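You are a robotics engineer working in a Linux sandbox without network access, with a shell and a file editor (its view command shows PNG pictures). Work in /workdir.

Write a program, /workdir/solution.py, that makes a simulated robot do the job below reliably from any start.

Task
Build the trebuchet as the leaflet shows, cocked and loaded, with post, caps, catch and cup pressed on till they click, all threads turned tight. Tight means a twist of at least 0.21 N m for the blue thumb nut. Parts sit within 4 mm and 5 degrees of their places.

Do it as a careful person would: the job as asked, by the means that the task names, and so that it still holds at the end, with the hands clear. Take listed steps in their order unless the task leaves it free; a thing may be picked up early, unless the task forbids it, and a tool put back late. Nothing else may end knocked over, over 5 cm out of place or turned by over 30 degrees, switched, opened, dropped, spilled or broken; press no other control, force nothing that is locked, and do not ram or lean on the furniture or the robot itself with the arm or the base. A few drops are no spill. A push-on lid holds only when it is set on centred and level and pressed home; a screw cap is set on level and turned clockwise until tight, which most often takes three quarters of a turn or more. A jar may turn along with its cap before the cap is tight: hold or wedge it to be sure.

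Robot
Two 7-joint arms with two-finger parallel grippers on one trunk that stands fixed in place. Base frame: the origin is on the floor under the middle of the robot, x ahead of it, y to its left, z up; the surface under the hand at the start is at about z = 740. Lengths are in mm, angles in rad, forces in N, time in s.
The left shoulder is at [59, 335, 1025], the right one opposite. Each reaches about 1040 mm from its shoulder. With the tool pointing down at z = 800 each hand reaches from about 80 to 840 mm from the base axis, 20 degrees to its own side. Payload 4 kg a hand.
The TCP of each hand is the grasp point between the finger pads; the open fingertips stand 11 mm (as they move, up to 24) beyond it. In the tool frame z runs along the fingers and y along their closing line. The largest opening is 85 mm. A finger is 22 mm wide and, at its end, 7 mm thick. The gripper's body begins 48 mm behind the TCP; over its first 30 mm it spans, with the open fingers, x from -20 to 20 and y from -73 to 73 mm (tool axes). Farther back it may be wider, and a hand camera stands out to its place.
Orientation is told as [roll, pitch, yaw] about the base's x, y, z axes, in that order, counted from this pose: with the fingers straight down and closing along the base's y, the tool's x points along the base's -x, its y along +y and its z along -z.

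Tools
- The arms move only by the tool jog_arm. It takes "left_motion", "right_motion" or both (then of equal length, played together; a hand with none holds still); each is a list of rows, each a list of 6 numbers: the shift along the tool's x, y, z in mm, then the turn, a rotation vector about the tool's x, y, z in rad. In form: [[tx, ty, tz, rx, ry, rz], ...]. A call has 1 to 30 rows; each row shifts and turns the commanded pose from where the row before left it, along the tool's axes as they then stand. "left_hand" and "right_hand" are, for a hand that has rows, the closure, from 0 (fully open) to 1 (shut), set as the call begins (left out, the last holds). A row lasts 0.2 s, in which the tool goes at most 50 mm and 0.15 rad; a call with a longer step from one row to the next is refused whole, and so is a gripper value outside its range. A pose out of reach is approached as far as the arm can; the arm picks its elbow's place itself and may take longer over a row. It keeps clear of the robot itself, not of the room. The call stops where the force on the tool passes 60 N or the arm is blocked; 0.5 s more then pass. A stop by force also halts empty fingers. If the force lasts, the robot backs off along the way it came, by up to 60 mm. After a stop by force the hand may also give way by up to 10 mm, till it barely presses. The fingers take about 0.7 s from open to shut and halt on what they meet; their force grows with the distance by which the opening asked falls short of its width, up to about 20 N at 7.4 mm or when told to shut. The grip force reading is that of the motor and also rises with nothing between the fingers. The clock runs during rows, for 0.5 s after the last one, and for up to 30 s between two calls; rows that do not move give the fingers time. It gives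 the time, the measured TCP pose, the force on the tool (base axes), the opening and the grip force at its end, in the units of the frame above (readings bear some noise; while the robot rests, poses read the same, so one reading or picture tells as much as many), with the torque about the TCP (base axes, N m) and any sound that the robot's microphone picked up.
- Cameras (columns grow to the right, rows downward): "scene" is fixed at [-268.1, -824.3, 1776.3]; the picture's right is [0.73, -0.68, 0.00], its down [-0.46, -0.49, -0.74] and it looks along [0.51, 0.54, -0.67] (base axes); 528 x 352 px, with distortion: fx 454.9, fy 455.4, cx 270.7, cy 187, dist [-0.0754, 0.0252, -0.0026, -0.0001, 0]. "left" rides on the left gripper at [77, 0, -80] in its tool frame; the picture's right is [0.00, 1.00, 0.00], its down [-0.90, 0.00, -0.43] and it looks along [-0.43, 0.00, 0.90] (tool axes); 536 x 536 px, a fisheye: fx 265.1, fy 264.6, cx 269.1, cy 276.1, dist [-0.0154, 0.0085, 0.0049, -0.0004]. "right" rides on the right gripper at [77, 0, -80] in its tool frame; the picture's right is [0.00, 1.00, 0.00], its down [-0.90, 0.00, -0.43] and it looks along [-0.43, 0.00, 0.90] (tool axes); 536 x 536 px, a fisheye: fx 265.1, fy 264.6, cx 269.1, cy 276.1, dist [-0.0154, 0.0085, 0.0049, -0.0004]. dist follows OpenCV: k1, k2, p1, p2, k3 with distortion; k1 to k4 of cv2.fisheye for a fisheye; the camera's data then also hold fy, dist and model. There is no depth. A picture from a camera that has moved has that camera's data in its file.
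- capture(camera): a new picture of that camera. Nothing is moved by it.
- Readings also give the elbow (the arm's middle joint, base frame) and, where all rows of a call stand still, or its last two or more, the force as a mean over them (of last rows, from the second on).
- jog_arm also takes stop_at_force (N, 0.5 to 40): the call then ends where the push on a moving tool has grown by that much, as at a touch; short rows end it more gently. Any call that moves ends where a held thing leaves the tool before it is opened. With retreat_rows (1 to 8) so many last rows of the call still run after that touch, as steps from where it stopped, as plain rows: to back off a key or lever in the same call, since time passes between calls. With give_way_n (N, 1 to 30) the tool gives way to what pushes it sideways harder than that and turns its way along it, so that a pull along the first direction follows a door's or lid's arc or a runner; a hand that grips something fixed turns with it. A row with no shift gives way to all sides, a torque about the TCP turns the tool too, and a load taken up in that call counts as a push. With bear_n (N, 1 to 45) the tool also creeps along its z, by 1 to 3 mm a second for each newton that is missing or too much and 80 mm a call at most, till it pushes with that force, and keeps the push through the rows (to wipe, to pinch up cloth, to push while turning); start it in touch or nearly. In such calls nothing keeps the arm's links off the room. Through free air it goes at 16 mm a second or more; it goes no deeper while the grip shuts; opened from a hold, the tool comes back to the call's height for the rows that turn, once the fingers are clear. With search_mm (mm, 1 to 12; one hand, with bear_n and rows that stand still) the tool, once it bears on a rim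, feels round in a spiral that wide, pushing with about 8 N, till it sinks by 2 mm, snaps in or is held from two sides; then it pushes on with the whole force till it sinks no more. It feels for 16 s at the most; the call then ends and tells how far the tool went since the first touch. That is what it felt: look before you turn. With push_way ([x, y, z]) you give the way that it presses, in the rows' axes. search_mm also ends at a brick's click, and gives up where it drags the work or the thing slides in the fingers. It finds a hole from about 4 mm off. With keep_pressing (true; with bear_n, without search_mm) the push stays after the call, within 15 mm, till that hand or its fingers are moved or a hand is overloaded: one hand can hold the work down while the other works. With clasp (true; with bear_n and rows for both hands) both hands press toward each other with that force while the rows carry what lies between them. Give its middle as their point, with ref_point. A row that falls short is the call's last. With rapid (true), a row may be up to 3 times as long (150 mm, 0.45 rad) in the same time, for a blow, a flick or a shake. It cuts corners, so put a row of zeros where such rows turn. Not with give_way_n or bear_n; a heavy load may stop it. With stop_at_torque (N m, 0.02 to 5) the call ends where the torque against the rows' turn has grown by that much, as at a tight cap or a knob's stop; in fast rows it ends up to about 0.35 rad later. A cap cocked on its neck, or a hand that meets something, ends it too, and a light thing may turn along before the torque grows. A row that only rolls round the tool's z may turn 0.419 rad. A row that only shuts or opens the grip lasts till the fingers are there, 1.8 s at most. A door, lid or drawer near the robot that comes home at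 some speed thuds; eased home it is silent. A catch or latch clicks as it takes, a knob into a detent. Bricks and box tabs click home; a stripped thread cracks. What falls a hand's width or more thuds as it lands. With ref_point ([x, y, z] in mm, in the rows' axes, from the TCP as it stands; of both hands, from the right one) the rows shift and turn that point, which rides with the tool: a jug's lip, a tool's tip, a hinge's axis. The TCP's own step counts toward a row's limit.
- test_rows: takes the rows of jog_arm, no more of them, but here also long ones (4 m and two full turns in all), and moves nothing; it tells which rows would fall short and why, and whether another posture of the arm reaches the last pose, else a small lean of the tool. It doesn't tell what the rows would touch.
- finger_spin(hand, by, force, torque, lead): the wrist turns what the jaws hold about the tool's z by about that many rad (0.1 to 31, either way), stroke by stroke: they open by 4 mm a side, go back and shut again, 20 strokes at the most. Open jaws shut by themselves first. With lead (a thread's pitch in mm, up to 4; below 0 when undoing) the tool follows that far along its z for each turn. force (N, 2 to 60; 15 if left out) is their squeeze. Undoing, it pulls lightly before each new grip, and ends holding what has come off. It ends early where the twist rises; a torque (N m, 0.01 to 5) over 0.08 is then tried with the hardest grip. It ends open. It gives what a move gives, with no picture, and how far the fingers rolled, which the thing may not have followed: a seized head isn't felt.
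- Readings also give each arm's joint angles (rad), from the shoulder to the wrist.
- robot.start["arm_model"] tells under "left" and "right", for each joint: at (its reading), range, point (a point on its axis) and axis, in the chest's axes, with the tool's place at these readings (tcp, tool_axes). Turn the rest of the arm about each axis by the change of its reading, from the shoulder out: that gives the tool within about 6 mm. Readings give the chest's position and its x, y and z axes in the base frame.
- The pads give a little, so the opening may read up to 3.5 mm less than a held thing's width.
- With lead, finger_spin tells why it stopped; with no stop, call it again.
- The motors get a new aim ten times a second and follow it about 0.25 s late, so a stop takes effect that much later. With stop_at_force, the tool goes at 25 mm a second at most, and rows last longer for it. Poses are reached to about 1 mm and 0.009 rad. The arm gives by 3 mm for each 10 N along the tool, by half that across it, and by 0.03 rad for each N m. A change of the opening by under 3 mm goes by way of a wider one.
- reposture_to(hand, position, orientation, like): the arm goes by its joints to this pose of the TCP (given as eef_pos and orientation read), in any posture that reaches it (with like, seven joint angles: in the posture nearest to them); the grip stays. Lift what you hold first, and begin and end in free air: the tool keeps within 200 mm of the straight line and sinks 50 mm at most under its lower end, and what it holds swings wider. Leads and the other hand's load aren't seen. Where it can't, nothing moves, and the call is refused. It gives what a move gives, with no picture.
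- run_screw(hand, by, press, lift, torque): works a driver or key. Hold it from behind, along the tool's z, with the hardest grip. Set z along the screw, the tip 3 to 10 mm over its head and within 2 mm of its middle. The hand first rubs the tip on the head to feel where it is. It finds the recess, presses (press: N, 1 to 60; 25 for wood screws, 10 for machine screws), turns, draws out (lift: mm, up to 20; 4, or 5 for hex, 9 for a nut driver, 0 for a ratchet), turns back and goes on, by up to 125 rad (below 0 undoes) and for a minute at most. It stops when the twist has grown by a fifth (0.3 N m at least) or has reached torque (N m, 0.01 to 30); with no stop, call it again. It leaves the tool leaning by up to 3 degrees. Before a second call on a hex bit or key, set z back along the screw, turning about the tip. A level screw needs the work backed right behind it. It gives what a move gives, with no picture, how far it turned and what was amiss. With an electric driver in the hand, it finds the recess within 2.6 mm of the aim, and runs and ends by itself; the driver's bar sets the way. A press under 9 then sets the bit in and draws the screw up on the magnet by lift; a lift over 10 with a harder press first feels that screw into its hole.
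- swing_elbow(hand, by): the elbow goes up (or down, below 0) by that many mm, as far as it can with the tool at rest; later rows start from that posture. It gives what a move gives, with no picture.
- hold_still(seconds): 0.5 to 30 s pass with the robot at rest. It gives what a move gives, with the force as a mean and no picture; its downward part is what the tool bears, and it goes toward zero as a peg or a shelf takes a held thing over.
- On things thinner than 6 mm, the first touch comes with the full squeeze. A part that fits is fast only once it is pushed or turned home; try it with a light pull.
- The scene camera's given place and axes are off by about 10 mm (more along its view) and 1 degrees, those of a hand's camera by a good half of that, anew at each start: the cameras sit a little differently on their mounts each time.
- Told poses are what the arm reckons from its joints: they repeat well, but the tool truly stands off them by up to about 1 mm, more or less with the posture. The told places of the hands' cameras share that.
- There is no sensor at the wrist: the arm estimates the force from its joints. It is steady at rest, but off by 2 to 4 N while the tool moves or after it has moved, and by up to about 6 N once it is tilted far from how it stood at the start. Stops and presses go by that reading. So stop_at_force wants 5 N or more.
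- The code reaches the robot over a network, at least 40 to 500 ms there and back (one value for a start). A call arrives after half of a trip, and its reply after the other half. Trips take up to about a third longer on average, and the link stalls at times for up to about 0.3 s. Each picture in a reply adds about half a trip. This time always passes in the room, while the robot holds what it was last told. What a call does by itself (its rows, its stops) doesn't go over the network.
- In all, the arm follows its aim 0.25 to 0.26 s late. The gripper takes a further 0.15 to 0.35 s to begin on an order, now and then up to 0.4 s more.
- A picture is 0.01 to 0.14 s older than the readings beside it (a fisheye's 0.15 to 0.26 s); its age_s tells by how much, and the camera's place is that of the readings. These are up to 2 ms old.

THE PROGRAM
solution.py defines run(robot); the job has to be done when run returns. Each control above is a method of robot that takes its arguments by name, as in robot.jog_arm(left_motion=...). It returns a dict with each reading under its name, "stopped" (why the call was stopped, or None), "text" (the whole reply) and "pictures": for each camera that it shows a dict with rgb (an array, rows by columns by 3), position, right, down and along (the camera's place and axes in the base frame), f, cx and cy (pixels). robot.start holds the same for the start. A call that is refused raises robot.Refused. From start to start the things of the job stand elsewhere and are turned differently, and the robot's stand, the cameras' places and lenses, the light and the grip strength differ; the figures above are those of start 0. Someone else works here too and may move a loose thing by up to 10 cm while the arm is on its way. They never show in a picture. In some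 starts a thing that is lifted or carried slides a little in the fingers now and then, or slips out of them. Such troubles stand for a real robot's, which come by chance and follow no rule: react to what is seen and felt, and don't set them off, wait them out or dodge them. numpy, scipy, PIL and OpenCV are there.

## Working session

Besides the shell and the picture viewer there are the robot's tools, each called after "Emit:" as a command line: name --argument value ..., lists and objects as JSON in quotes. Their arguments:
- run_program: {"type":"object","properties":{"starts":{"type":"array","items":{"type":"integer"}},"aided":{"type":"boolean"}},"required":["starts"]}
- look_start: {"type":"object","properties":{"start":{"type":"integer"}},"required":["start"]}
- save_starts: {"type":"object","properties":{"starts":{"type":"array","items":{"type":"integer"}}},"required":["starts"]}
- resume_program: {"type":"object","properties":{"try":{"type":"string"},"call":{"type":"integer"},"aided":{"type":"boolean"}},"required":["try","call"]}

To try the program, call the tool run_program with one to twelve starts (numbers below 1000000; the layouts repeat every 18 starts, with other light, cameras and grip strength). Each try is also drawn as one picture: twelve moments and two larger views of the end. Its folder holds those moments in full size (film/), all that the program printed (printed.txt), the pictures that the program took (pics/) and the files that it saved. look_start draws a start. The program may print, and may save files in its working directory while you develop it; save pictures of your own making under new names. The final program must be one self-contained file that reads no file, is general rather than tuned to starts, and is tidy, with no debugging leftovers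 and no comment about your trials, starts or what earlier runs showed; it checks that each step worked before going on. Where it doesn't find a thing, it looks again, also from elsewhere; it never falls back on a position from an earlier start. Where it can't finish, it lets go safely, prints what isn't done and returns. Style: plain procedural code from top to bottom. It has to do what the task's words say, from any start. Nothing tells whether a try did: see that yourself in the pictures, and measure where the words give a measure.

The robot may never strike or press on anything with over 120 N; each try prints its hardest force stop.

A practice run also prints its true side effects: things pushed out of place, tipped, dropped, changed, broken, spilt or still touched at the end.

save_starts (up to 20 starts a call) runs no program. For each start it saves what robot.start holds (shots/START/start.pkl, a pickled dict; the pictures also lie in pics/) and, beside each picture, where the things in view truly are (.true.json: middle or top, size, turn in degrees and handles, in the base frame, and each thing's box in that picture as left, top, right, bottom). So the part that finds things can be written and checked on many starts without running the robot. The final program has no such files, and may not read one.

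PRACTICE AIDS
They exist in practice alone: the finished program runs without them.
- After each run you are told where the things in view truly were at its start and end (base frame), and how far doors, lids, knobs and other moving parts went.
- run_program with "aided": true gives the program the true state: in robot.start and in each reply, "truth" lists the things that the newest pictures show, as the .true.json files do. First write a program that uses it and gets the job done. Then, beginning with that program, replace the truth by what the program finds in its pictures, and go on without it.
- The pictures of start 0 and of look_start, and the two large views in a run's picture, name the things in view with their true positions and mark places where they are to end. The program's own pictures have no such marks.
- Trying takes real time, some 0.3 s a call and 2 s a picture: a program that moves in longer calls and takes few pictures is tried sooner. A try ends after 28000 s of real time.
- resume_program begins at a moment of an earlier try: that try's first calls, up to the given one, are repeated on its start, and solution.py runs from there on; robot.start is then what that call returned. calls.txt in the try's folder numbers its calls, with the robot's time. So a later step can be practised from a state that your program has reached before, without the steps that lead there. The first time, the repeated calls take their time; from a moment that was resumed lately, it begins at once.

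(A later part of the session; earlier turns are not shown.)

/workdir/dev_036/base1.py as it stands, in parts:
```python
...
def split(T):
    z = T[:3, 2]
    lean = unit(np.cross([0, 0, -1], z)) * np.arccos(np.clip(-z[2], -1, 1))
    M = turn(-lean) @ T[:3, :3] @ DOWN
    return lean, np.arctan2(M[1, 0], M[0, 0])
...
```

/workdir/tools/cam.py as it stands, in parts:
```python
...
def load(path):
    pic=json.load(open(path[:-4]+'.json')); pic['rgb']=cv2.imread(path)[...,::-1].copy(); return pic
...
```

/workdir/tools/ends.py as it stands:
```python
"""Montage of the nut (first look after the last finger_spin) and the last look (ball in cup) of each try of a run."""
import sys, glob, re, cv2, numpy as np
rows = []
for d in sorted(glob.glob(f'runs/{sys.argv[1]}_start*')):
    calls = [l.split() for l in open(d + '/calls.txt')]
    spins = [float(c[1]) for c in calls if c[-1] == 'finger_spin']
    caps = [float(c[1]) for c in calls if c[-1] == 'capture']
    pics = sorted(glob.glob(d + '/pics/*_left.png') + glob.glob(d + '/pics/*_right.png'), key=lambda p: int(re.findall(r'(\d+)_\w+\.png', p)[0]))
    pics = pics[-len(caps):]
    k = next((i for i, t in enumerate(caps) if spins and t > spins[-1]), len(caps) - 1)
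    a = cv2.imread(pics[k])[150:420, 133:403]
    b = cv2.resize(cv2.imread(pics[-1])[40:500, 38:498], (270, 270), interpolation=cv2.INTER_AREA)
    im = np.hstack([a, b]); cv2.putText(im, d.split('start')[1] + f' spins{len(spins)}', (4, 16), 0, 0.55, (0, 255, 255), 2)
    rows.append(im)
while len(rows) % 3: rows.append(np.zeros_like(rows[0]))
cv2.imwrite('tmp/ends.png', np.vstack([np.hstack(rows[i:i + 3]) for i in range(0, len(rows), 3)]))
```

Emit:
run_program --starts '[172,173,174,175,176,177,178,179,180,181,182,183]'

```text
start 172: the program ran to its end; ended at 1033 s after 444 calls; force stops 0; side effects: none; picture: runs/042_start172/film.png
truly, at the start (base frame, mm): trebuchet base middle [566.0, -73.0, 759.0], turned -92.0 degrees; ballast block middle [769.0, -446.0, 755.0], turned -105.0 degrees; ballast block middle [524.0, -306.0, 755.0], turned -86.0 degrees; tower frame middle [588.0, 259.0, 830.0], turned -87.0 degrees; tower frame middle [658.0, 262.0, 830.0], turned -87.0 degrees; cross tie middle [496.0, 171.0, 744.0], turned 116.0 degrees; cross tie middle [428.0, 138.0, 744.0], turned -95.0 degrees; throwing arm middle [702.0, -53.0, 779.0], turned -90.0 degrees; counterweight disc middle [415.0, -69.0, 744.0], turned -61.0 degrees; counterweight disc middle [486.0, -394.0, 744.0], turned -51.0 degrees; counterweight disc middle [710.0, -236.0, 744.0], turned -103.0 degrees; contest ball middle [634.0, -463.0, 766.0], turned -177.0 degrees; bearing cap middle [734.0, 358.0, 747.0], turned 122.0 degrees; bearing cap middle [521.0, 413.0, 747.0], turned -157.0 degrees; catch post middle [722.0, 181.0, 817.0], turned 27.0 degrees; arm catch middle [454.0, 2.0, 754.0], turned -28.0 degrees
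truly, at the end (base frame, mm): trebuchet base middle [565.0, -73.0, 759.0], turned -92.0 degrees; ballast block middle [570.0, 73.0, 770.0], turned -92.0 degrees; ballast block middle [560.0, -219.0, 770.0], turned 88.0 degrees; tower frame middle [532.0, -22.0, 835.0], turned -92.0 degrees; tower frame middle [601.0, -25.0, 835.0], turned -92.0 degrees; cross tie middle [569.0, 28.0, 789.0], turned 178.0 degrees; cross tie middle [565.0, -75.0, 789.0], turned 178.0 degrees; throwing arm middle [564.0, -89.0, 928.0], turned -92.0 degrees; counterweight disc middle [569.0, 41.0, 917.0], turned 172.0 degrees; counterweight disc middle [569.0, 42.0, 926.0], turned 141.0 degrees; counterweight disc middle [569.0, 42.0, 935.0], turned 50.0 degrees; contest ball middle [559.0, -224.0, 954.0], turned -22.0 degrees; bearing cap middle [532.0, -22.0, 913.0], turned -92.0 degrees; bearing cap middle [601.0, -25.0, 913.0], turned -92.0 degrees; catch post middle [561.0, -168.0, 832.0], turned 89.0 degrees; arm catch middle [561.0, -168.0, 914.0], turned -92.0 degrees
The trebuchet is built.

start 173: the program ran to its end; ended at 962 s after 420 calls; force stops 0; side effects: none; picture: runs/042_start173/film.png
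truly, at the start (base frame, mm): trebuchet base middle [507.0, 0.0, 759.0], turned -90.0 degrees; ballast block middle [437.0, -358.0, 755.0], turned 118.0 degrees; ballast block middle [346.0, -18.0, 755.0], turned 1.0 degrees; tower frame middle [553.0, 344.0, 830.0], turned -90.0 degrees; tower frame middle [623.0, 345.0, 830.0], turned -90.0 degrees; cross tie middle [407.0, 268.0, 744.0], turned 167.0 degrees; cross tie middle [440.0, 352.0, 744.0], turned 87.0 degrees; throwing arm middle [637.0, 77.0, 778.0], turned 91.0 degrees; counterweight disc middle [539.0, -413.0, 744.0], turned 105.0 degrees; counterweight disc middle [542.0, -232.0, 744.0], turned -7.0 degrees; counterweight disc middle [626.0, -158.0, 744.0], turned -123.0 degrees; contest ball middle [699.0, -265.0, 766.0], turned -156.0 degrees; bearing cap middle [392.0, 77.0, 747.0], turned 163.0 degrees; bearing cap middle [731.0, 299.0, 747.0], turned 3.0 degrees; catch post middle [362.0, 124.0, 817.0], turned -3.0 degrees; arm catch middle [366.0, 346.0, 754.0], turned -152.0 degrees
truly, at the end (base frame, mm): trebuchet base middle [507.0, 0.0, 759.0], turned -90.0 degrees; ballast block middle [508.0, 147.0, 770.0], turned 90.0 degrees; ballast block middle [507.0, -146.0, 770.0], turned -90.0 degrees; tower frame middle [472.0, 50.0, 835.0], turned -90.0 degrees; tower frame middle [542.0, 50.0, 835.0], turned -90.0 degrees; cross tie middle [507.0, 101.0, 789.0], turned 180.0 degrees; cross tie middle [507.0, -1.0, 789.0], turned -1.0 degrees; throwing arm middle [508.0, -15.0, 928.0], turned -90.0 degrees; counterweight disc middle [508.0, 115.0, 926.0], turned -60.0 degrees; counterweight disc middle [508.0, 115.0, 935.0], turned 142.0 degrees; counterweight disc middle [508.0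, 114.0, 917.0], turned 12.0 degrees; contest ball middle [508.0, -150.0, 954.0], turned 23.0 degrees; bearing cap middle [472.0, 50.0, 913.0], turned 90.0 degrees; bearing cap middle [542.0, 50.0, 913.0], turned -90.0 degrees; catch post middle [507.0, -95.0, 832.0], turned 90.0 degrees; arm catch middle [507.0, -95.0, 914.0], turned -90.0 degrees
The trebuchet is built.

start 174: the program ran to its end; ended at 1131 s after 449 calls; force stops 0; side effects: none; picture: runs/042_start174/film.png
truly, at the start (base frame, mm): trebuchet base middle [520.0, -41.0, 759.0], turned -91.0 degrees; ballast block middle [435.0, -426.0, 755.0], turned -84.0 degrees; ballast block middle [700.0, -390.0, 755.0], turned -150.0 degrees; tower frame middle [525.0, 323.0, 830.0], turned -91.0 degrees; tower frame middle [595.0, 322.0, 830.0], turned -91.0 degrees; cross tie middle [426.0, 293.0, 744.0], turned 38.0 degrees; cross tie middle [392.0, 205.0, 744.0], turned -136.0 degrees; throwing arm middle [656.0, -66.0, 779.0], turned -89.0 degrees; counterweight disc middle [523.0, -405.0, 744.0], turned 99.0 degrees; counterweight disc middle [587.0, -456.0, 744.0], turned 71.0 degrees; counterweight disc middle [456.0, -302.0, 744.0], turned -118.0 degrees; contest ball middle [396.0, -147.0, 766.0], turned -47.0 degrees; bearing cap middle [409.0, 125.0, 747.0], turned 119.0 degrees; bearing cap middle [732.0, 295.0, 747.0], turned 109.0 degrees; catch post middle [427.0, 356.0, 817.0], turned -118.0 degrees; arm catch middle [385.0, -26.0, 754.0], turned 148.0 degrees
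truly, at the end (base frame, mm): trebuchet base middle [520.0, -41.0, 759.0], turned -91.0 degrees; ballast block middle [518.0, -188.0, 770.0], turned 89.0 degrees; ballast block middle [522.0, 105.0, 770.0], turned -91.0 degrees; tower frame middle [555.0, 8.0, 835.0], turned -91.0 degrees; tower frame middle [486.0, 9.0, 835.0], turned -91.0 degrees; cross tie middle [519.0, -42.0, 789.0], turned 179.0 degrees; cross tie middle [521.0, 60.0, 789.0], turned -1.0 degrees; throwing arm middle [520.0, -57.0, 928.0], turned -91.0 degrees; counterweight disc middle [521.0, 74.0, 926.0], turned -66.0 degrees; counterweight disc middle [521.0, 74.0, 935.0], turned -95.0 degrees; counterweight disc middle [521.0, 74.0, 917.0], turned -178.0 degrees; contest ball middle [518.0, -192.0, 954.0], turned -138.0 degrees; bearing cap middle [486.0, 9.0, 913.0], turned -91.0 degrees; bearing cap middle [555.0, 8.0, 913.0], turned 89.0 degrees; catch post middle [518.0, -136.0, 832.0], turned 89.0 degrees; arm catch middle [518.0, -136.0, 914.0], turned 88.0 degrees
The trebuchet is built.

start 175: the program ran to its end; ended at 1117 s after 452 calls; force stops 0; side effects: none; picture: runs/042_start175/film.png
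truly, at the start (base frame, mm): trebuchet base middle [566.0, 16.0, 759.0], turned -92.0 degrees; ballast block middle [390.0, -342.0, 755.0], turned -45.0 degrees; ballast block middle [455.0, 6.0, 755.0], turned 164.0 degrees; tower frame middle [605.0, 332.0, 830.0], turned -90.0 degrees; tower frame middle [675.0, 332.0, 830.0], turned -90.0 degrees; cross tie middle [478.0, 396.0, 744.0], turned 53.0 degrees; cross tie middle [433.0, 250.0, 744.0], turned -29.0 degrees; throwing arm middle [706.0, 38.0, 779.0], turned 88.0 degrees; counterweight disc middle [403.0, -203.0, 744.0], turned 154.0 degrees; counterweight disc middle [478.0, -393.0, 744.0], turned -25.0 degrees; counterweight disc middle [449.0, -74.0, 744.0], turned -15.0 degrees; contest ball middle [488.0, -231.0, 766.0], turned 92.0 degrees; bearing cap middle [795.0, 279.0, 747.0], turned -172.0 degrees; bearing cap middle [520.0, 254.0, 747.0], turned 45.0 degrees; catch post middle [755.0, 239.0, 817.0], turned 102.0 degrees; arm catch middle [397.0, 25.0, 754.0], turned -104.0 degrees
truly, at the end (base frame, mm): trebuchet base middle [566.0, 16.0, 759.0], turned -92.0 degrees; ballast block middle [560.0, -130.0, 770.0], turned 87.0 degrees; ballast block middle [572.0, 163.0, 770.0], turned -92.0 degrees; tower frame middle [533.0, 67.0, 835.0], turned -92.0 degrees; tower frame middle [603.0, 65.0, 835.0], turned -92.0 degrees; cross tie middle [566.0, 15.0, 789.0], turned -2.0 degrees; cross tie middle [570.0, 117.0, 789.0], turned -2.0 degrees; throwing arm middle [565.0, 1.0, 928.0], turned -92.0 degrees; counterweight disc middle [569.0, 131.0, 917.0], turned 32.0 degrees; counterweight disc middle [569.0, 132.0, 935.0], turned -42.0 degrees; counterweight disc middle [569.0, 132.0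, 926.0], turned -136.0 degrees; contest ball middle [562.0, -134.0, 954.0], turned -106.0 degrees; bearing cap middle [533.0, 67.0, 913.0], turned 88.0 degrees; bearing cap middle [603.0, 65.0, 913.0], turned 88.0 degrees; catch post middle [562.0, -79.0, 832.0], turned 87.0 degrees; arm catch middle [562.0, -79.0, 914.0], turned 89.0 degrees
The trebuchet is built.

start 176: the program ran to its end; ended at 1026 s after 461 calls; force stops 0; side effects: none; picture: runs/042_start176/film.png
truly, at the start (base frame, mm): trebuchet base middle [616.0, 11.0, 759.0], turned -89.0 degrees; ballast block middle [595.0, -212.0, 755.0], turned 127.0 degrees; ballast block middle [482.0, -242.0, 755.0], turned 0.0 degrees; tower frame middle [576.0, 361.0, 830.0], turned -82.0 degrees; tower frame middle [646.0, 371.0, 830.0], turned -82.0 degrees; cross tie middle [690.0, 514.0, 744.0], turned -24.0 degrees; cross tie middle [480.0, 338.0, 744.0], turned 56.0 degrees; throwing arm middle [752.0, 47.0, 779.0], turned -90.0 degrees; counterweight disc middle [754.0, -161.0, 744.0], turned 72.0 degrees; counterweight disc middle [744.0, -350.0, 744.0], turned -134.0 degrees; counterweight disc middle [504.0, 56.0, 744.0], turned 19.0 degrees; contest ball middle [747.0, -259.0, 766.0], turned 162.0 degrees; bearing cap middle [495.0, 165.0, 747.0], turned 153.0 degrees; bearing cap middle [870.0, 412.0, 747.0], turned 159.0 degrees; catch post middle [467.0, 112.0, 817.0], turned -124.0 degrees; arm catch middle [734.0, 348.0, 754.0], turned -114.0 degrees
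truly, at the end (base frame, mm): trebuchet base middle [616.0, 11.0, 759.0], turned -89.0 degrees; ballast block middle [615.0, 158.0, 770.0], turned 91.0 degrees; ballast block middle [618.0, -135.0, 770.0], turned 91.0 degrees; tower frame middle [650.0, 61.0, 835.0], turned -89.0 degrees; tower frame middle [580.0, 61.0, 835.0], turned -89.0 degrees; cross tie middle [616.0, 10.0, 789.0], turned -179.0 degrees; cross tie middle [615.0, 112.0, 789.0], turned -179.0 degrees; throwing arm middle [617.0, -4.0, 928.0], turned -89.0 degrees; counterweight disc middle [615.0, 126.0, 935.0], turned 42.0 degrees; counterweight disc middle [615.0, 126.0, 926.0], turned -164.0 degrees; counterweight disc middle [615.0, 126.0, 917.0], turned -101.0 degrees; contest ball middle [618.0, -139.0, 954.0], turned -18.0 degrees; bearing cap middle [650.0, 61.0, 913.0], turned -88.0 degrees; bearing cap middle [580.0, 61.0, 913.0], turned 88.0 degrees; catch post middle [617.0, -84.0, 832.0], turned 91.0 degrees; arm catch middle [617.0, -84.0, 914.0], turned -89.0 degrees
The trebuchet is built.

start 177: the program ran to its end; ended at 1295 s after 479 calls; force stops 0; side effects: none; picture: runs/042_start177/film.png
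truly, at the start (base frame, mm): trebuchet base middle [611.0, -82.0, 759.0], turned -89.0 degrees; ballast block middle [797.0, -451.0, 755.0], turned 173.0 degrees; ballast block middle [520.0, -444.0, 755.0], turned -152.0 degrees; tower frame middle [591.0, 278.0, 830.0], turned -80.0 degrees; tower frame middle [660.0, 290.0, 830.0], turned -80.0 degrees; cross tie middle [502.0, 381.0, 744.0], turned 109.0 degrees; cross tie middle [483.0, 107.0, 744.0], turned 121.0 degrees; throwing arm middle [747.0, -45.0, 779.0], turned -88.0 degrees; counterweight disc middle [772.0, -293.0, 744.0], turned 143.0 degrees; counterweight disc middle [590.0, -328.0, 744.0], turned -131.0 degrees; counterweight disc middle [666.0, -303.0, 744.0], turned 13.0 degrees; contest ball middle [508.0, -298.0, 766.0], turned -93.0 degrees; bearing cap middle [439.0, 346.0, 747.0], turned 179.0 degrees; bearing cap middle [460.0, 191.0, 747.0], turned -105.0 degrees; catch post middle [623.0, 124.0, 817.0], turned 85.0 degrees; arm catch middle [440.0, 262.0, 754.0], turned 145.0 degrees
truly, at the end (base frame, mm): trebuchet base middle [611.0, -82.0, 759.0], turned -89.0 degrees; ballast block middle [609.0, 65.0, 770.0], turned -89.0 degrees; ballast block middle [612.0, -229.0, 770.0], turned 91.0 degrees; tower frame middle [645.0, -32.0, 835.0], turned 91.0 degrees; tower frame middle [575.0, -32.0, 835.0], turned -89.0 degrees; cross tie middle [611.0, -83.0, 789.0], turned 1.0 degrees; cross tie middle [610.0, 19.0, 789.0], turned -180.0 degrees; throwing arm middle [610.0, -97.0, 928.0], turned -90.0 degrees; counterweight disc middle [609.0, 33.0, 917.0], turned 64.0 degrees; counterweight disc middle [609.0, 33.0, 935.0], turned 127.0 degrees; counterweight disc middle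 [609.0, 32.0, 926.0], turned 12.0 degrees; contest ball middle [611.0, -232.0, 954.0], turned 80.0 degrees; bearing cap middle [575.0, -32.0, 913.0], turned 91.0 degrees; bearing cap middle [645.0, -32.0, 913.0], turned -90.0 degrees; catch post middle [612.0, -177.0, 832.0], turned 91.0 degrees; arm catch middle [612.0, -177.0, 914.0], turned 90.0 degrees
The trebuchet is built.

start 178: the program ran to its end; ended at 1083 s after 466 calls; force stops 0; side effects: none; picture: runs/042_start178/film.png
truly, at the start (base frame, mm): trebuchet base middle [567.0, -43.0, 759.0], turned -92.0 degrees; ballast block middle [527.0, -349.0, 755.0], turned 14.0 degrees; ballast block middle [461.0, -397.0, 755.0], turned -59.0 degrees; tower frame middle [567.0, 281.0, 830.0], turned -69.0 degrees; tower frame middle [632.0, 306.0, 830.0], turned -69.0 degrees; cross tie middle [432.0, -32.0, 744.0], turned -47.0 degrees; cross tie middle [411.0, 98.0, 744.0], turned 45.0 degrees; throwing arm middle [702.0, -53.0, 779.0], turned -90.0 degrees; counterweight disc middle [524.0, -470.0, 744.0], turned -162.0 degrees; counterweight disc middle [797.0, -452.0, 744.0], turned 103.0 degrees; counterweight disc middle [413.0, -483.0, 744.0], turned -37.0 degrees; contest ball middle [415.0, -148.0, 766.0], turned 137.0 degrees; bearing cap middle [432.0, 246.0, 747.0], turned 106.0 degrees; bearing cap middle [806.0, 273.0, 747.0], turned -155.0 degrees; catch post middle [685.0, 134.0, 817.0], turned -6.0 degrees; arm catch middle [441.0, 402.0, 754.0], turned -30.0 degrees
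truly, at the end (base frame, mm): trebuchet base middle [567.0, -42.0, 759.0], turned -92.0 degrees; ballast block middle [573.0, 104.0, 770.0], turned -92.0 degrees; ballast block middle [560.0, -188.0, 770.0], turned 88.0 degrees; tower frame middle [604.0, 7.0, 835.0], turned -92.0 degrees; tower frame middle [534.0, 9.0, 835.0], turned -92.0 degrees; cross tie middle [567.0, -43.0, 789.0], turned 178.0 degrees; cross tie middle [571.0, 59.0, 789.0], turned 178.0 degrees; throwing arm middle [566.0, -57.0, 928.0], turned -92.0 degrees; counterweight disc middle [570.0, 73.0, 917.0], turned 31.0 degrees; counterweight disc middle [569.0, 72.0, 935.0], turned -138.0 degrees; counterweight disc middle [570.0, 73.0, 926.0], turned 112.0 degrees; contest ball middle [562.0, -192.0, 954.0], turned 179.0 degrees; bearing cap middle [604.0, 7.0, 913.0], turned -92.0 degrees; bearing cap middle [534.0, 9.0, 913.0], turned 88.0 degrees; catch post middle [563.0, -137.0, 832.0], turned 88.0 degrees; arm catch middle [563.0, -137.0, 914.0], turned 87.0 degrees
The trebuchet is built.

start 179: the program ran to its end; ended at 1075 s after 434 calls; force stops 0; side effects: none; picture: runs/042_start179/film.png
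truly, at the start (base frame, mm): trebuchet base middle [598.0, -49.0, 759.0], turned -88.0 degrees; ballast block middle [531.0, -397.0, 755.0], turned 145.0 degrees; ballast block middle [547.0, -482.0, 755.0], turned 155.0 degrees; tower frame middle [657.0, 275.0, 830.0], turned -90.0 degrees; tower frame middle [727.0, 275.0, 830.0], turned -90.0 degrees; cross tie middle [467.0, -73.0, 744.0], turned 132.0 degrees; cross tie middle [494.0, 230.0, 744.0], turned -106.0 degrees; throwing arm middle [734.0, -82.0, 779.0], turned -89.0 degrees; counterweight disc middle [735.0, -273.0, 744.0], turned 25.0 degrees; counterweight disc middle [579.0, -301.0, 744.0], turned 92.0 degrees; counterweight disc middle [464.0, -384.0, 744.0], turned 166.0 degrees; contest ball middle [445.0, -292.0, 766.0], turned -34.0 degrees; bearing cap middle [763.0, 423.0, 747.0], turned 58.0 degrees; bearing cap middle [804.0, 229.0, 747.0], turned 72.0 degrees; catch post middle [709.0, 136.0, 817.0], turned -150.0 degrees; arm catch middle [437.0, 323.0, 754.0], turned -35.0 degrees
truly, at the end (base frame, mm): trebuchet base middle [598.0, -49.0, 759.0], turned -88.0 degrees; ballast block middle [604.0, -195.0, 770.0], turned -88.0 degrees; ballast block middle [592.0, 98.0, 770.0], turned -88.0 degrees; tower frame middle [561.0, 0.0, 835.0], turned -88.0 degrees; tower frame middle [631.0, 2.0, 835.0], turned -88.0 degrees; cross tie middle [594.0, 52.0, 789.0], turned 2.0 degrees; cross tie middle [598.0, -50.0, 789.0], turned -178.0 degrees; throwing arm middle [600.0, -64.0, 928.0], turned -88.0 degrees; counterweight disc middle [595.0, 66.0, 926.0], turned 162.0 degrees; counterweight disc middle [595.0, 67.0, 917.0], turned -116.0 degrees; counterweight disc middle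 [595.0, 66.0, 935.0], turned 123.0 degrees; contest ball middle [605.0, -199.0, 954.0], turned 140.0 degrees; bearing cap middle [631.0, 2.0, 913.0], turned 93.0 degrees; bearing cap middle [561.0, 0.0, 913.0], turned 92.0 degrees; catch post middle [602.0, -144.0, 832.0], turned -87.0 degrees; arm catch middle [602.0, -144.0, 914.0], turned -87.0 degrees
The trebuchet is built.

start 180: the program ran to its end; ended at 1166 s after 478 calls; force stops 0; side effects: none; picture: runs/042_start180/film.png
truly, at the start (base frame, mm): trebuchet base middle [470.0, -32.0, 759.0], turned -89.0 degrees; ballast block middle [547.0, -247.0, 755.0], turned 70.0 degrees; ballast block middle [349.0, -327.0, 755.0], turned -5.0 degrees; tower frame middle [527.0, 295.0, 830.0], turned -103.0 degrees; tower frame middle [595.0, 280.0, 830.0], turned -103.0 degrees; cross tie middle [337.0, 399.0, 744.0], turned 8.0 degrees; cross tie middle [308.0, 237.0, 744.0], turned -74.0 degrees; throwing arm middle [602.0, -53.0, 779.0], turned -90.0 degrees; counterweight disc middle [333.0, -478.0, 744.0], turned 98.0 degrees; counterweight disc middle [370.0, -398.0, 744.0], turned -68.0 degrees; counterweight disc middle [372.0, -244.0, 744.0], turned 93.0 degrees; contest ball middle [466.0, -377.0, 766.0], turned -111.0 degrees; bearing cap middle [578.0, 421.0, 747.0], turned -17.0 degrees; bearing cap middle [315.0, 55.0, 747.0], turned -85.0 degrees; catch post middle [336.0, 329.0, 817.0], turned 159.0 degrees; arm catch middle [400.0, 260.0, 754.0], turned 10.0 degrees
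truly, at the end (base frame, mm): trebuchet base middle [469.0, -32.0, 759.0], turned -89.0 degrees; ballast block middle [471.0, -178.0, 770.0], turned 91.0 degrees; ballast block middle [468.0, 115.0, 770.0], turned -89.0 degrees; tower frame middle [434.0, 18.0, 835.0], turned -89.0 degrees; tower frame middle [504.0, 19.0, 835.0], turned -89.0 degrees; cross tie middle [469.0, -33.0, 789.0], turned -179.0 degrees; cross tie middle [468.0, 70.0, 789.0], turned -179.0 degrees; throwing arm middle [470.0, -47.0, 928.0], turned -89.0 degrees; counterweight disc middle [469.0, 84.0, 935.0], turned -66.0 degrees; counterweight disc middle [469.0, 83.0, 926.0], turned 69.0 degrees; counterweight disc middle [469.0, 83.0, 917.0], turned 19.0 degrees; contest ball middle [473.0, -182.0, 954.0], turned 70.0 degrees; bearing cap middle [434.0, 18.0, 913.0], turned 91.0 degrees; bearing cap middle [504.0, 19.0, 913.0], turned 91.0 degrees; catch post middle [471.0, -127.0, 832.0], turned -90.0 degrees; arm catch middle [471.0, -127.0, 914.0], turned 90.0 degrees
The trebuchet is built.

start 181: the program ran to its end; ended at 1147 s after 421 calls; force stops 0; side effects: none; picture: runs/042_start181/film.png
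truly, at the start (base frame, mm): trebuchet base middle [557.0, -50.0, 759.0], turned -90.0 degrees; ballast block middle [446.0, -51.0, 755.0], turned 100.0 degrees; ballast block middle [426.0, -388.0, 755.0], turned -11.0 degrees; tower frame middle [574.0, 298.0, 830.0], turned -90.0 degrees; tower frame middle [644.0, 298.0, 830.0], turned -90.0 degrees; cross tie middle [484.0, 226.0, 744.0], turned -143.0 degrees; cross tie middle [438.0, 100.0, 744.0], turned -84.0 degrees; throwing arm middle [699.0, -9.0, 779.0], turned -88.0 degrees; counterweight disc middle [722.0, -351.0, 744.0], turned -97.0 degrees; counterweight disc middle [420.0, -171.0, 744.0], turned -1.0 degrees; counterweight disc middle [448.0, -271.0, 744.0], turned 116.0 degrees; contest ball middle [589.0, -413.0, 766.0], turned -51.0 degrees; bearing cap middle [476.0, 343.0, 747.0], turned -167.0 degrees; bearing cap middle [736.0, 168.0, 747.0], turned 29.0 degrees; catch post middle [441.0, 8.0, 817.0], turned 76.0 degrees; arm catch middle [533.0, 422.0, 754.0], turned -172.0 degrees
truly, at the end (base frame, mm): trebuchet base middle [557.0, -50.0, 759.0], turned -90.0 degrees; ballast block middle [557.0, 97.0, 770.0], turned -90.0 degrees; ballast block middle [557.0, -196.0, 770.0], turned 90.0 degrees; tower frame middle [522.0, 0.0, 835.0], turned -90.0 degrees; tower frame middle [592.0, 0.0, 835.0], turned -90.0 degrees; cross tie middle [557.0, 51.0, 789.0], turned 180.0 degrees; cross tie middle [557.0, -51.0, 789.0], turned 0.0 degrees; throwing arm middle [558.0, -65.0, 928.0], turned -90.0 degrees; counterweight disc middle [557.0, 64.0, 935.0], turned 173.0 degrees; counterweight disc middle [557.0, 65.0, 917.0], turned -120.0 degrees; counterweight disc middle [557.0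, 65.0, 926.0], turned 57.0 degrees; contest ball middle [558.0, -200.0, 954.0], turned 128.0 degrees; bearing cap middle [592.0, 0.0, 913.0], turned -90.0 degrees; bearing cap middle [522.0, 0.0, 913.0], turned 90.0 degrees; catch post middle [557.0, -145.0, 832.0], turned -90.0 degrees; arm catch middle [557.0, -145.0, 914.0], turned -90.0 degrees
The trebuchet is built.

start 182: the program ran to its end; ended at 1008 s after 428 calls; force stops 0; side effects: none; picture: runs/042_start182/film.png
truly, at the start (base frame, mm): trebuchet base middle [564.0, -58.0, 759.0], turned -91.0 degrees; ballast block middle [525.0, -438.0, 755.0], turned -12.0 degrees; ballast block middle [474.0, -296.0, 755.0], turned 112.0 degrees; tower frame middle [581.0, 272.0, 830.0], turned -97.0 degrees; tower frame middle [650.0, 264.0, 830.0], turned -97.0 degrees; cross tie middle [510.0, 425.0, 744.0], turned -7.0 degrees; cross tie middle [388.0, 254.0, 744.0], turned 124.0 degrees; throwing arm middle [708.0, -53.0, 779.0], turned -89.0 degrees; counterweight disc middle [431.0, -31.0, 744.0], turned -22.0 degrees; counterweight disc middle [708.0, -300.0, 744.0], turned 159.0 degrees; counterweight disc middle [573.0, -365.0, 744.0], turned 148.0 degrees; contest ball middle [414.0, -115.0, 766.0], turned 163.0 degrees; bearing cap middle [492.0, 255.0, 747.0], turned 141.0 degrees; bearing cap middle [799.0, 216.0, 747.0], turned 41.0 degrees; catch post middle [752.0, 348.0, 817.0], turned 98.0 degrees; arm catch middle [446.0, 132.0, 754.0], turned -112.0 degrees
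truly, at the end (base frame, mm): trebuchet base middle [564.0, -57.0, 759.0], turned -91.0 degrees; ballast block middle [561.0, -204.0, 770.0], turned 89.0 degrees; ballast block middle [567.0, 90.0, 770.0], turned 89.0 degrees; tower frame middle [600.0, -8.0, 835.0], turned -91.0 degrees; tower frame middle [530.0, -7.0, 835.0], turned -91.0 degrees; cross tie middle [564.0, -58.0, 789.0], turned 179.0 degrees; cross tie middle [566.0, 44.0, 789.0], turned -1.0 degrees; throwing arm middle [565.0, -72.0, 928.0], turned -91.0 degrees; counterweight disc middle [567.0, 57.0, 917.0], turned 173.0 degrees; counterweight disc middle [567.0, 57.0, 926.0], turned 98.0 degrees; counterweight disc middle [566.0, 58.0, 935.0], turned -63.0 degrees; contest ball middle [563.0, -207.0, 954.0], turned 71.0 degrees; bearing cap middle [600.0, -8.0, 913.0], turned -91.0 degrees; bearing cap middle [530.0, -7.0, 913.0], turned 89.0 degrees; catch post middle [562.0, -152.0, 832.0], turned 89.0 degrees; arm catch middle [562.0, -152.0, 914.0], turned 89.0 degrees
The trebuchet is built.

start 183: the program ran to its end; ended at 1261 s after 462 calls; force stops 0; side effects: none; picture: runs/042_start183/film.png
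truly, at the start (base frame, mm): trebuchet base middle [595.0, 8.0, 759.0], turned -86.0 degrees; ballast block middle [768.0, -166.0, 755.0], turned 36.0 degrees; ballast block middle [437.0, -362.0, 755.0], turned -151.0 degrees; tower frame middle [675.0, 363.0, 830.0], turned -75.0 degrees; tower frame middle [742.0, 381.0, 830.0], turned -75.0 degrees; cross tie middle [472.0, 281.0, 744.0], turned 51.0 degrees; cross tie middle [590.0, 404.0, 744.0], turned 89.0 degrees; throwing arm middle [745.0, 50.0, 779.0], turned -91.0 degrees; counterweight disc middle [476.0, -61.0, 744.0], turned 92.0 degrees; counterweight disc middle [613.0, -253.0, 744.0], turned -65.0 degrees; counterweight disc middle [788.0, -285.0, 744.0], turned -21.0 degrees; contest ball middle [710.0, -347.0, 766.0], turned 81.0 degrees; bearing cap middle [473.0, 387.0, 747.0], turned 110.0 degrees; bearing cap middle [445.0, 184.0, 747.0], turned -9.0 degrees; catch post middle [476.0, 84.0, 817.0], turned -39.0 degrees; arm catch middle [452.0, 4.0, 754.0], turned 18.0 degrees
truly, at the end (base frame, mm): trebuchet base middle [595.0, 8.0, 759.0], turned -86.0 degrees; ballast block middle [587.0, 155.0, 770.0], turned 94.0 degrees; ballast block middle [604.0, -139.0, 770.0], turned -87.0 degrees; tower frame middle [627.0, 59.0, 835.0], turned -87.0 degrees; tower frame middle [557.0, 55.0, 835.0], turned -87.0 degrees; cross tie middle [588.0, 108.0, 789.0], turned -177.0 degrees; cross tie middle [595.0, 6.0, 789.0], turned 4.0 degrees; throwing arm middle [597.0, -8.0, 928.0], turned -86.0 degrees; counterweight disc middle [588.0, 122.0, 917.0], turned -25.0 degrees; counterweight disc middle [588.0, 122.0, 926.0], turned 0.0 degrees; counterweight disc middle [588.0, 121.0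, 935.0], turned -19.0 degrees; contest ball middle [605.0, -142.0, 954.0], turned -96.0 degrees; bearing cap middle [557.0, 55.0, 913.0], turned 93.0 degrees; bearing cap middle [627.0, 59.0, 913.0], turned 94.0 degrees; catch post middle [601.0, -87.0, 832.0], turned -86.0 degrees; arm catch middle [601.0, -87.0, 914.0], turned -86.0 degrees
The trebuchet is built.
```

```bash
cd /workdir && python3 tools/ends.py 042 && cat runs/04[12]_start*/printed.txt | sort | uniq -c | sort -rn | head; head -5 runs/042_start177/calls.txt; grep -n "def tighten" -A48 solution.py
```

```text
     24 The trebuchet is built.
1 5.2 s jog_arm
2 7.8 s jog_arm
3 10.8 s jog_arm
4 12.2 s hold_still
5 12.7 s capture
1610:def tighten(job, nut):
1611-    """Turns the nut down the stud till it is tight. The twist pushes the arm aside, so the fingers then centre it."""
1612-    width = PINCHES['nut'][0][2]
1613-    hand = nearer_hand(middle(nut))
1614-    take_turn(job, hand)
1615-    for _ in range(3):
1616-        base = first(job, 'base')['T']
1617-        target = min([upright(nut['T'][:3, 3] + (tip_reach(width) + 2.5) * UP, np.arctan2(base[1, 0], base[0, 0]) + yaw)
1618-                      for yaw in (0, np.pi)], key=lambda T: abs(posture(hand, T)[3] - 2.7))
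1619-        travel(job, hand, target @ shift(z=-35), above=8, width=width + TO_TAKE)
1620-        if not base_in_view(job, look(job, hand)):
1621-            seek_base(job, hand)
1622-            continue
1623-        target[:2, 3] = (first(job, 'base')['T'] @ NUT_HOME[1])[:2, 3]
1624-        move(job, hand, aimed(job, hand, target), 5, stop_at_force=8)
1625-        turned, rises = 0.0, 0
1626-        while rises < 2 and turned < 60:
1627-            reply = command(job, 'finger_spin', hand=hand, by=3.0 if rises else 20.0, force=60 if rises else 20, lead=1.25,
1628-                            torque=0.29 if rises else 0.25)
1629-            turned += reply['fingers rolled'] + 0.3
1630-            rises = rises + 1 if 'rose' in str(reply['stopped']) else 0
1631-        job['aim'][hand] = tool(job, hand)
1632-        sunk = shift(z=(job['aim'][hand] - target)[2, 3])
1633-        nut['T'] = sunk @ nut['T']
1634-        move(job, hand, sunk @ target, 5)
1635-        move(job, hand, aimed(job, hand, sunk @ target), 5)
1636-        set_opening(job, hand, 0)
1637-        let_go(job, hand, width + TO_TAKE)
1638-        if is_seated(job, hand, nut, NUT_HOME, 30 < turned < 45) and rises == 2:
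1639-            return True
1640-        if nut['T'] is None:
1641-            break
1642-    return False
1643-
1644-
1645-# ---------------------------------------------------------------- the job
1646-def next_move(job, step):
1647-    """The loose part that is easiest to bring to the step's place, or None, and the plan for it unless it is there."""
1648-    kind, seat = step[0], first(job, 'base')['T'] @ step[1]
1649-    loose = [t for t in unbuilt(job) if t['kind'] == kind]
1650-    if all(t['T'] is None for t in loose):
1651-        search_table(job, loose[0], look_everywhere(job))
1652-    loose = [t for t in loose if t['T'] is not None]
1653-    for part in loose:
1654-        if in_place(kind, part['T'], seat) and turn_between(kind, part['T'], seat) < 0.15:
1655-            return part, None
1656-    return min([(t, plan_for(job, t, seat)) for t in loose], key=lambda pair: pair[1]['cost'], default=(None, None))
1657-
1658-
```

View /workdir/tmp/ends.png

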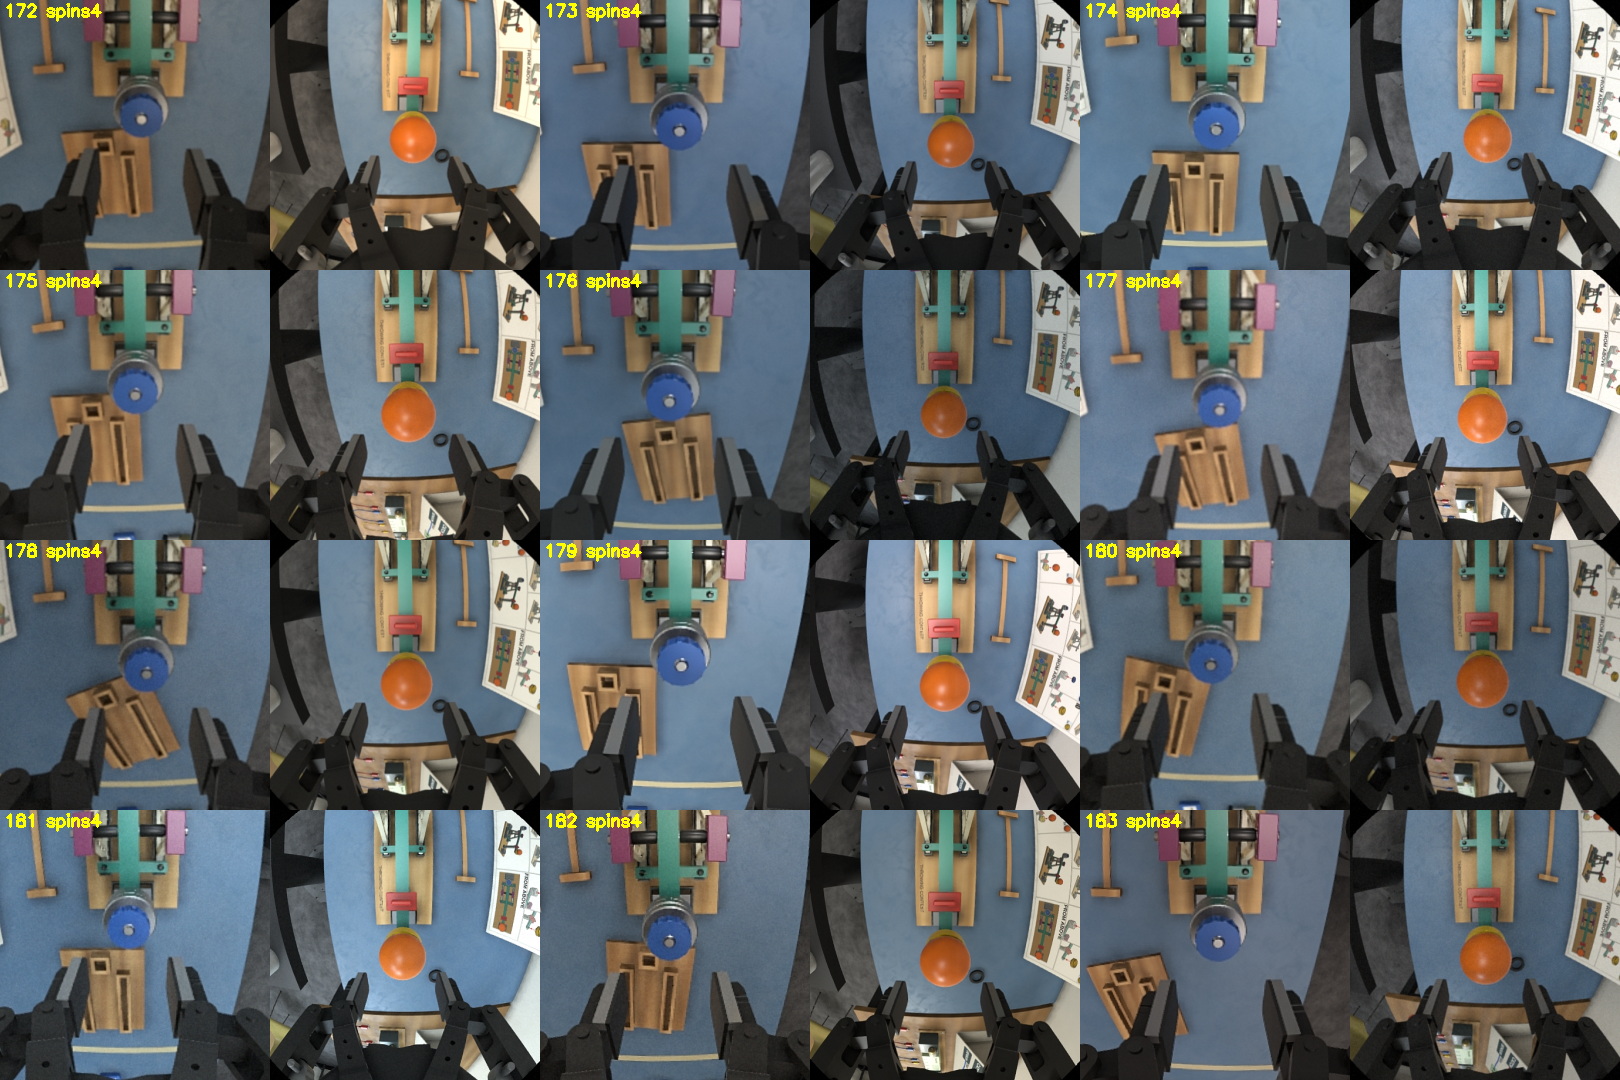

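```bash
cd /workdir && ls runs/042_start177/film | head -30; ls runs/042_start177/pics | head -6; cat runs/042_start177/pics/$(ls runs/042_start177/pics | grep json | sed -n 20p); awk '{print $4,$5,$6,$7,$8}' runs/04[12]_start*/calls.txt | sort | uniq -c; sed -n 1185,1200p solution.py; sed -n 1340,1384p solution.py;  sed -n 1422,1470p solution.py; sed -n 1658,1723p solution.py
```

```text
00_0s.png
01_34s.png
02_98s.png
03_142s.png
04_205s.png
05_289s.png
06_368s.png
07_520s.png
08_727s.png
09_906s.png
10_1106s.png
11_1295s.png
000_left.json
000_left.png
000_right.json
000_right.png
000_scene.json
000_scene.png
{"position": [614.2, -303.8, 903.8], "right": [-0.9999, -0.0163, 0.002], "down": [-0.0139, 0.9025, 0.4305], "along": [-0.0088, 0.4304, -0.9026], "f": 265.1, "cx": 269.1, "cy": 276.1, "fy": 264.6, "dist": [-0.0154, 0.0085, 0.0049, -0.0004], "model": "fisheye", "age_s": 0.207}   2126 capture    
     96 finger_spin    
   2544 hold_still    
   5941 jog_arm    
     50 reposture_to    
def look_everywhere(job):
    return [view for hand in SIDE for view in tour(job, hand, first(job, 'base')['T'][:2, 3], OUTLOOKS)]


def look_round(job, hand, centre, z):
    """Three views of a place from different sides, with the tool at that height."""
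    for either in SIDE:
        rise(job, either, max(0, z - job['aim'][either][2, 3]))
    take_turn(job, hand)
    views, bearing = [], np.arctan2(centre[1] - 335 * SIDE[hand], centre[0] - 59)
    for winding in (0.7, 2.7, 4.7)[::1 if posture(hand, job['aim'][hand])[3] < 2.7 else -1]:
        travel(job, hand, in_reach(hand, (centre[0], centre[1], z), bearing + SIDE[hand] * winding), above=40, width=85)
        views.append(look(job, hand))
    return views


        back_off(job, hand, part['T'] @ grip)
        park(job, hand)
        return False
    views = [look(job, hand)]
    T, quality = judge(job, part, views, [part['T']], sigma)
    if quality < (GOOD if part['views'] else 0.45):
        if part['views']:
            job['failed'][hand].append(part['T'] @ grip)
        seek(job, part, middle(part))
        return False
    blockers = solids_of(others_than(job, part))
    if kind == 'cap':
        T = roll_of_cap(views + part['views'], T, blockers)
    change, part['T'] = inv(part['T'] @ grip) @ T @ grip, T
    if length(change[:3, 3]) > 6 or length(rotvec(change[:3, :3])) > 0.12:
        return False

    target = aimed(job, hand, part['T'] @ grip)
    move(job, hand, target @ BACK, 12)
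    move(job, hand, target, 5, stop_at_force=8)
    if length((tool(job, hand) - part['T'] @ grip)[:3, 3]) > 3.5:
        return back_off(job, hand, part['T'] @ grip)
    views.append(look(job, hand))
    T, _ = fit(views, SHAPES[kind], part['T'], sigma, blockers, (4, 2.5, 1.5, 1.5))
    if likeness(views[1:], kind, T, blockers, fit(views[1:], SHAPES[kind], T, sigma, blockers, (1.5,))[1]) < 0.2:
        return back_off(job, hand, part['T'] @ grip)
    part['T'] = T
    if abs((inv(tool(job, hand)) @ T @ grip)[1, 3]) > 1.2:
        move(job, hand, aimed(job, hand, T @ grip), 2, stop_at_force=8)
    set_opening(job, hand, 0)
    command(job, 'hold_still', seconds=0.5)

    off, closing = inv(grip) @ inv(T) @ tool(job, hand), tool(job, hand)[:3, 1]
    part['grip'] = plan['grip'] @ frame(ry(rotvec(off[:3, :3])[1]), off[:3, 3] * (1, 0, 1))
    job['held'], part['views'] = plan, []
    if holds(job, hand, width):
        move(job, hand, shift(*20 * unit(UP - closing * closing[2])) @ job['aim'][hand], 2.5)
    if not holds(job, hand, width):
        job['failed'][hand].append(T @ grip)
        part['slips'] += 1
        let_go(job, hand, width + TO_TAKE)
    return job['held'] is not None


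def plan_drag(job, part):
def see_in_hand(job, part, view):
    """The grip on a held part, which may have slid or swung between the pads. None if it is not seen there."""
    form, here = SHAPES[part['kind']], view['tool']
    down, axes, T = -unit(UP - here[:3, 1] * here[2, 1]), here @ shift(z=15), here @ inv(part['grip'])
    blockers = solids_of(others_than(job, part))

    def attempt(T):
        return fit([view], form, T, (0.3, 0.6, 0.5, 0.02, 0.006, 0.02), blockers, (4, 2.5, 1.5, 1.5), axes)

    skin = apply(inv(part['grip']), form['skin'])
    slides = np.arange(-10, min(25, tip_reach(job['held']['width']) - skin[np.abs(skin[:, 0]) < 11, 2].min()), 0.5)
    scores = [sharpness(view, form, shift(*d * down) @ T, blockers, down) - max(0.005 * d, -0.015 * d) for d in slides]
    T, support = attempt(shift(*slides[np.argmax(scores)] * down) @ T)
    for _ in range(8):
        near = [frame(R(s * a / form['radius'])) for s in (-1, 1) for R, a in ((ry, 2), (ry, 5), (rx, 2))]
        near += [shift(by) for by in (-5, -2, 2, 5)] + [shift(z=by) for by in (-2, 2)]
        better = max([attempt(axes @ D @ inv(axes) @ T) for D in near], key=merit)
        if better[1] < support + (0.03 if support < 0.55 else 0.12):
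            break
        T, support = better
    part['T'] = T
    return inv(T) @ here if support > 0.42 or likeness([view], part['kind'], T, blockers, support) > 0.15 else None


# ---------------------------------------------------------------- putting a part in its place
# The leaflet's steps: the part, its place on the base, and the number of the step whose part it sits on.
STEPS = [
    ('block', shift(146.3, 0, 15.2), None), ('block', shift(-146.3, 0, 15.2), None),
    ('tower', shift(-50, 35, 15.2), None), ('tower', shift(-50, -35, 15.2), None),
    ('tie', frame(rz(np.pi / 2), (-101.2, 0, 45)), None), ('tie', frame(rz(np.pi / 2), (1.2, 0, 45)), None),
    ('post', shift(95, 0, 15.2), None),
    ('arm', shift(15, 0, 160.3), None),
    ('catch', shift(95, 0, 160), 6), ('cap', shift(-50, 35, 165), 2), ('cap', shift(-50, -35, 165), 3),
    ('disc', shift(-115, 0, 172.7), 7), ('disc', shift(-115, 0, 181.7), 7), ('disc', shift(-115, 0, 190.7), 7),
    ('nut', shift(-115, 0, 207.2), 7),
    ('cup', shift(150.3, 0, 169.3), 7),
    ('ball', shift(150.3, 0, 188), 15)]
CLICKS = ('post', 'catch', 'cap', 'cup')
NUT_HOME = ('nut', shift(-115, 0, 199.8), 7)


def seat_in_view(job, view, step):
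    """Where a step's part belongs, going by the base and by what it sits on as this view shows that."""
    _, place, on = step
    base = first(job, 'base')['T']
    seat = base @ place
    if on is None:
        return seat
    under, start = job['built'][on], base @ STEPS[on][1]

def mount_part(job, part, plan, step):
    """Brings the held part to where the plan says, or else back. True if it then sits in the step's place."""
    hand, start, clicks = plan['hand'], part['T'], part['kind'] in CLICKS
    down = put(job, part, plan, step if plan['final'] else None)
    if not down and holds(job, hand, plan['width']):
        job['failed'][hand].append(plan['goal'] @ plan['grip'])
        if put(job, part, dict(plan, goal=start)):
            seek_base(job, hand)
            return False
    if down and not plan['final']:
        part['detours'] += 1
        return False
    centre = tool(job, hand)[:3, 3]
    set_down(job)
    if down or plan['final'] and length((centre - plan['goal'][:3, 3])[:2]) < 60:
        part['T'] = part['T'] if down else plan['goal']
        felt = clicked(job) if clicks else down and (part['T'] - plan['goal'])[2, 3] < 3.5
        seated = is_seated(job, hand, part, step, felt)
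        if clicks and not felt and (down or seated) and part['T'] is not None and tilt(part['kind'], part['T']) < 0.15:
            push_home(job, hand, part)
            seated = is_seated(job, hand, part, step, seated or clicked(job))
        if seated or part['T'] is not None:
            return seated
    seek(job, part, centre)
    return False


def build(job, step):
    """Does one step of the leaflet. False if it can't be done."""
    misses = 0
    for _ in range(24):
        part, plan = next_move(job, step)
        if part is None:
            return False
        if plan and not (plan['hand'] and take(job, part, plan)):
            misses += 1
            if not plan['hand'] and misses > 1:
                drag(job, part)
            if part['T'] is not None and (misses % 3 == 0 or not plan['hand']):
                seek(job, part, middle(part))
        elif not plan or mount_part(job, part, plan, step):
            if not plan and part['kind'] in CLICKS:
                push_home(job, nearer_hand(middle(part)), part)
            job['built'].append(part)
            return part['kind'] != 'nut' or tighten(job, part)
    return False


def run(robot):
    job = dict(robot=robot, reply=robot.start, heard='', held=None, built=[], table={}, top=slab(3000, 3000, 0, TABLE),
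               mount=dict(left=MOUNT, right=MOUNT), failed=dict(left=[], right=[]),
               things=[dict(kind=kind, T=None, views=[], detours=0, slips=0) for kind in STOCK])
    job['aim'] = {hand: tool(job, hand) for hand in SIDE}
    done = 0
    try:
        if survey(job):
            while done < len(STEPS) and build(job, STEPS[done]):
                done += 1
    except robot.Refused as refusal:
        print('The robot refused a call:', refusal)
    with suppress(robot.Refused):
        set_down(job)
        for hand in SIDE:
            park(job, hand)
    print('Not done: ' + ', '.join(step[0] for step in STEPS[done:]) if done < len(STEPS) else 'The trebuchet is built.')
```

```bash
cd /workdir && cat > tools/seeks.py <<'E'
"""Finds the look-round triples (a thing was not where expected) in clean runs, and draws the pictures before them."""
import sys, glob, re, json, cv2, numpy as np
rows = []
for d in sorted(sum([glob.glob(f'runs/{r}_start*') for r in sys.argv[1:]], [])):
    pics = sorted(glob.glob(d + '/pics/*_left.png') + glob.glob(d + '/pics/*_right.png'), key=lambda p: int(re.findall(r'(\d+)_\w+\.png', p)[0]))[2:]
    caps = [float(l.split()[1]) for l in open(d + '/calls.txt') if l.split()[-1] == 'capture']
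    cams = [json.load(open(p[:-3] + 'json')) for p in pics]
    tcp, yaw = [], []
    for c in cams:
        r, dn, al = (np.array(c[k]) for k in ('right', 'down', 'along'))
        x, z = -0.9 * dn - 0.43 * al, -0.43 * dn + 0.9 * al
        tcp.append(np.array(c['position']) - 77 * x + 80 * z); yaw.append(np.arctan2(r[1], r[0]))
    hits, i = [], 0
    while i < len(pics) - 2:
        dy = [abs((yaw[i + k + 1] - yaw[i + k] + np.pi) % (2 * np.pi) - np.pi) for k in (0, 1)]
        if all(abs(y - 2) < 0.3 for y in dy) and max(np.linalg.norm(tcp[i + k] - tcp[i]) for k in (1, 2)) < 25:
            hits.append(i); i += 3
        else: i += 1
    print(d[-3:], len(pics), [(i, int(caps[i]), int(tcp[i][2])) for i in hits])
    for i in hits:
        ims = [cv2.resize(cv2.imread(pics[max(k, 0)])[60:500, 48:488], (200, 200), interpolation=cv2.INTER_AREA) for k in (i - 3, i - 2, i - 1, i)]
        im = np.hstack(ims); cv2.putText(im, f'{d[-3:]} #{i}', (4, 16), 0, 0.55, (0, 255, 255), 2); rows.append(im)
while len(rows) % 2: rows.append(np.zeros_like(rows[0]))
rows = [np.hstack(rows[i:i + 2]) for i in range(0, len(rows), 2)]
for k in range(0, len(rows), 6): cv2.imwrite(f'tmp/seeks{k // 6}.png', np.vstack(rows[k:k + 6]))
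E
rm -f tmp/seeks*.png; python3 tools/seeks.py 041 042; ls tmp/seeks*
```

```text
160 84 []
161 86 []
162 93 [(33, 330, 949)]
163 85 []
164 84 []
165 85 []
166 90 [(79, 965, 950)]
167 84 []
168 91 [(66, 723, 1057)]
169 87 []
170 90 [(65, 680, 948)]
171 100 []
172 89 [(64, 610, 949)]
173 84 []
174 89 [(15, 148, 949)]
175 90 [(37, 348, 950)]
176 92 [(43, 375, 950)]
177 94 [(36, 413, 950)]
178 92 [(39, 383, 950), (51, 497, 950)]
179 84 []
180 94 [(34, 337, 950)]
181 84 []
182 84 []
183 91 [(50, 583, 963)]
tmp/seeks0.png
tmp/seeks1.png
```

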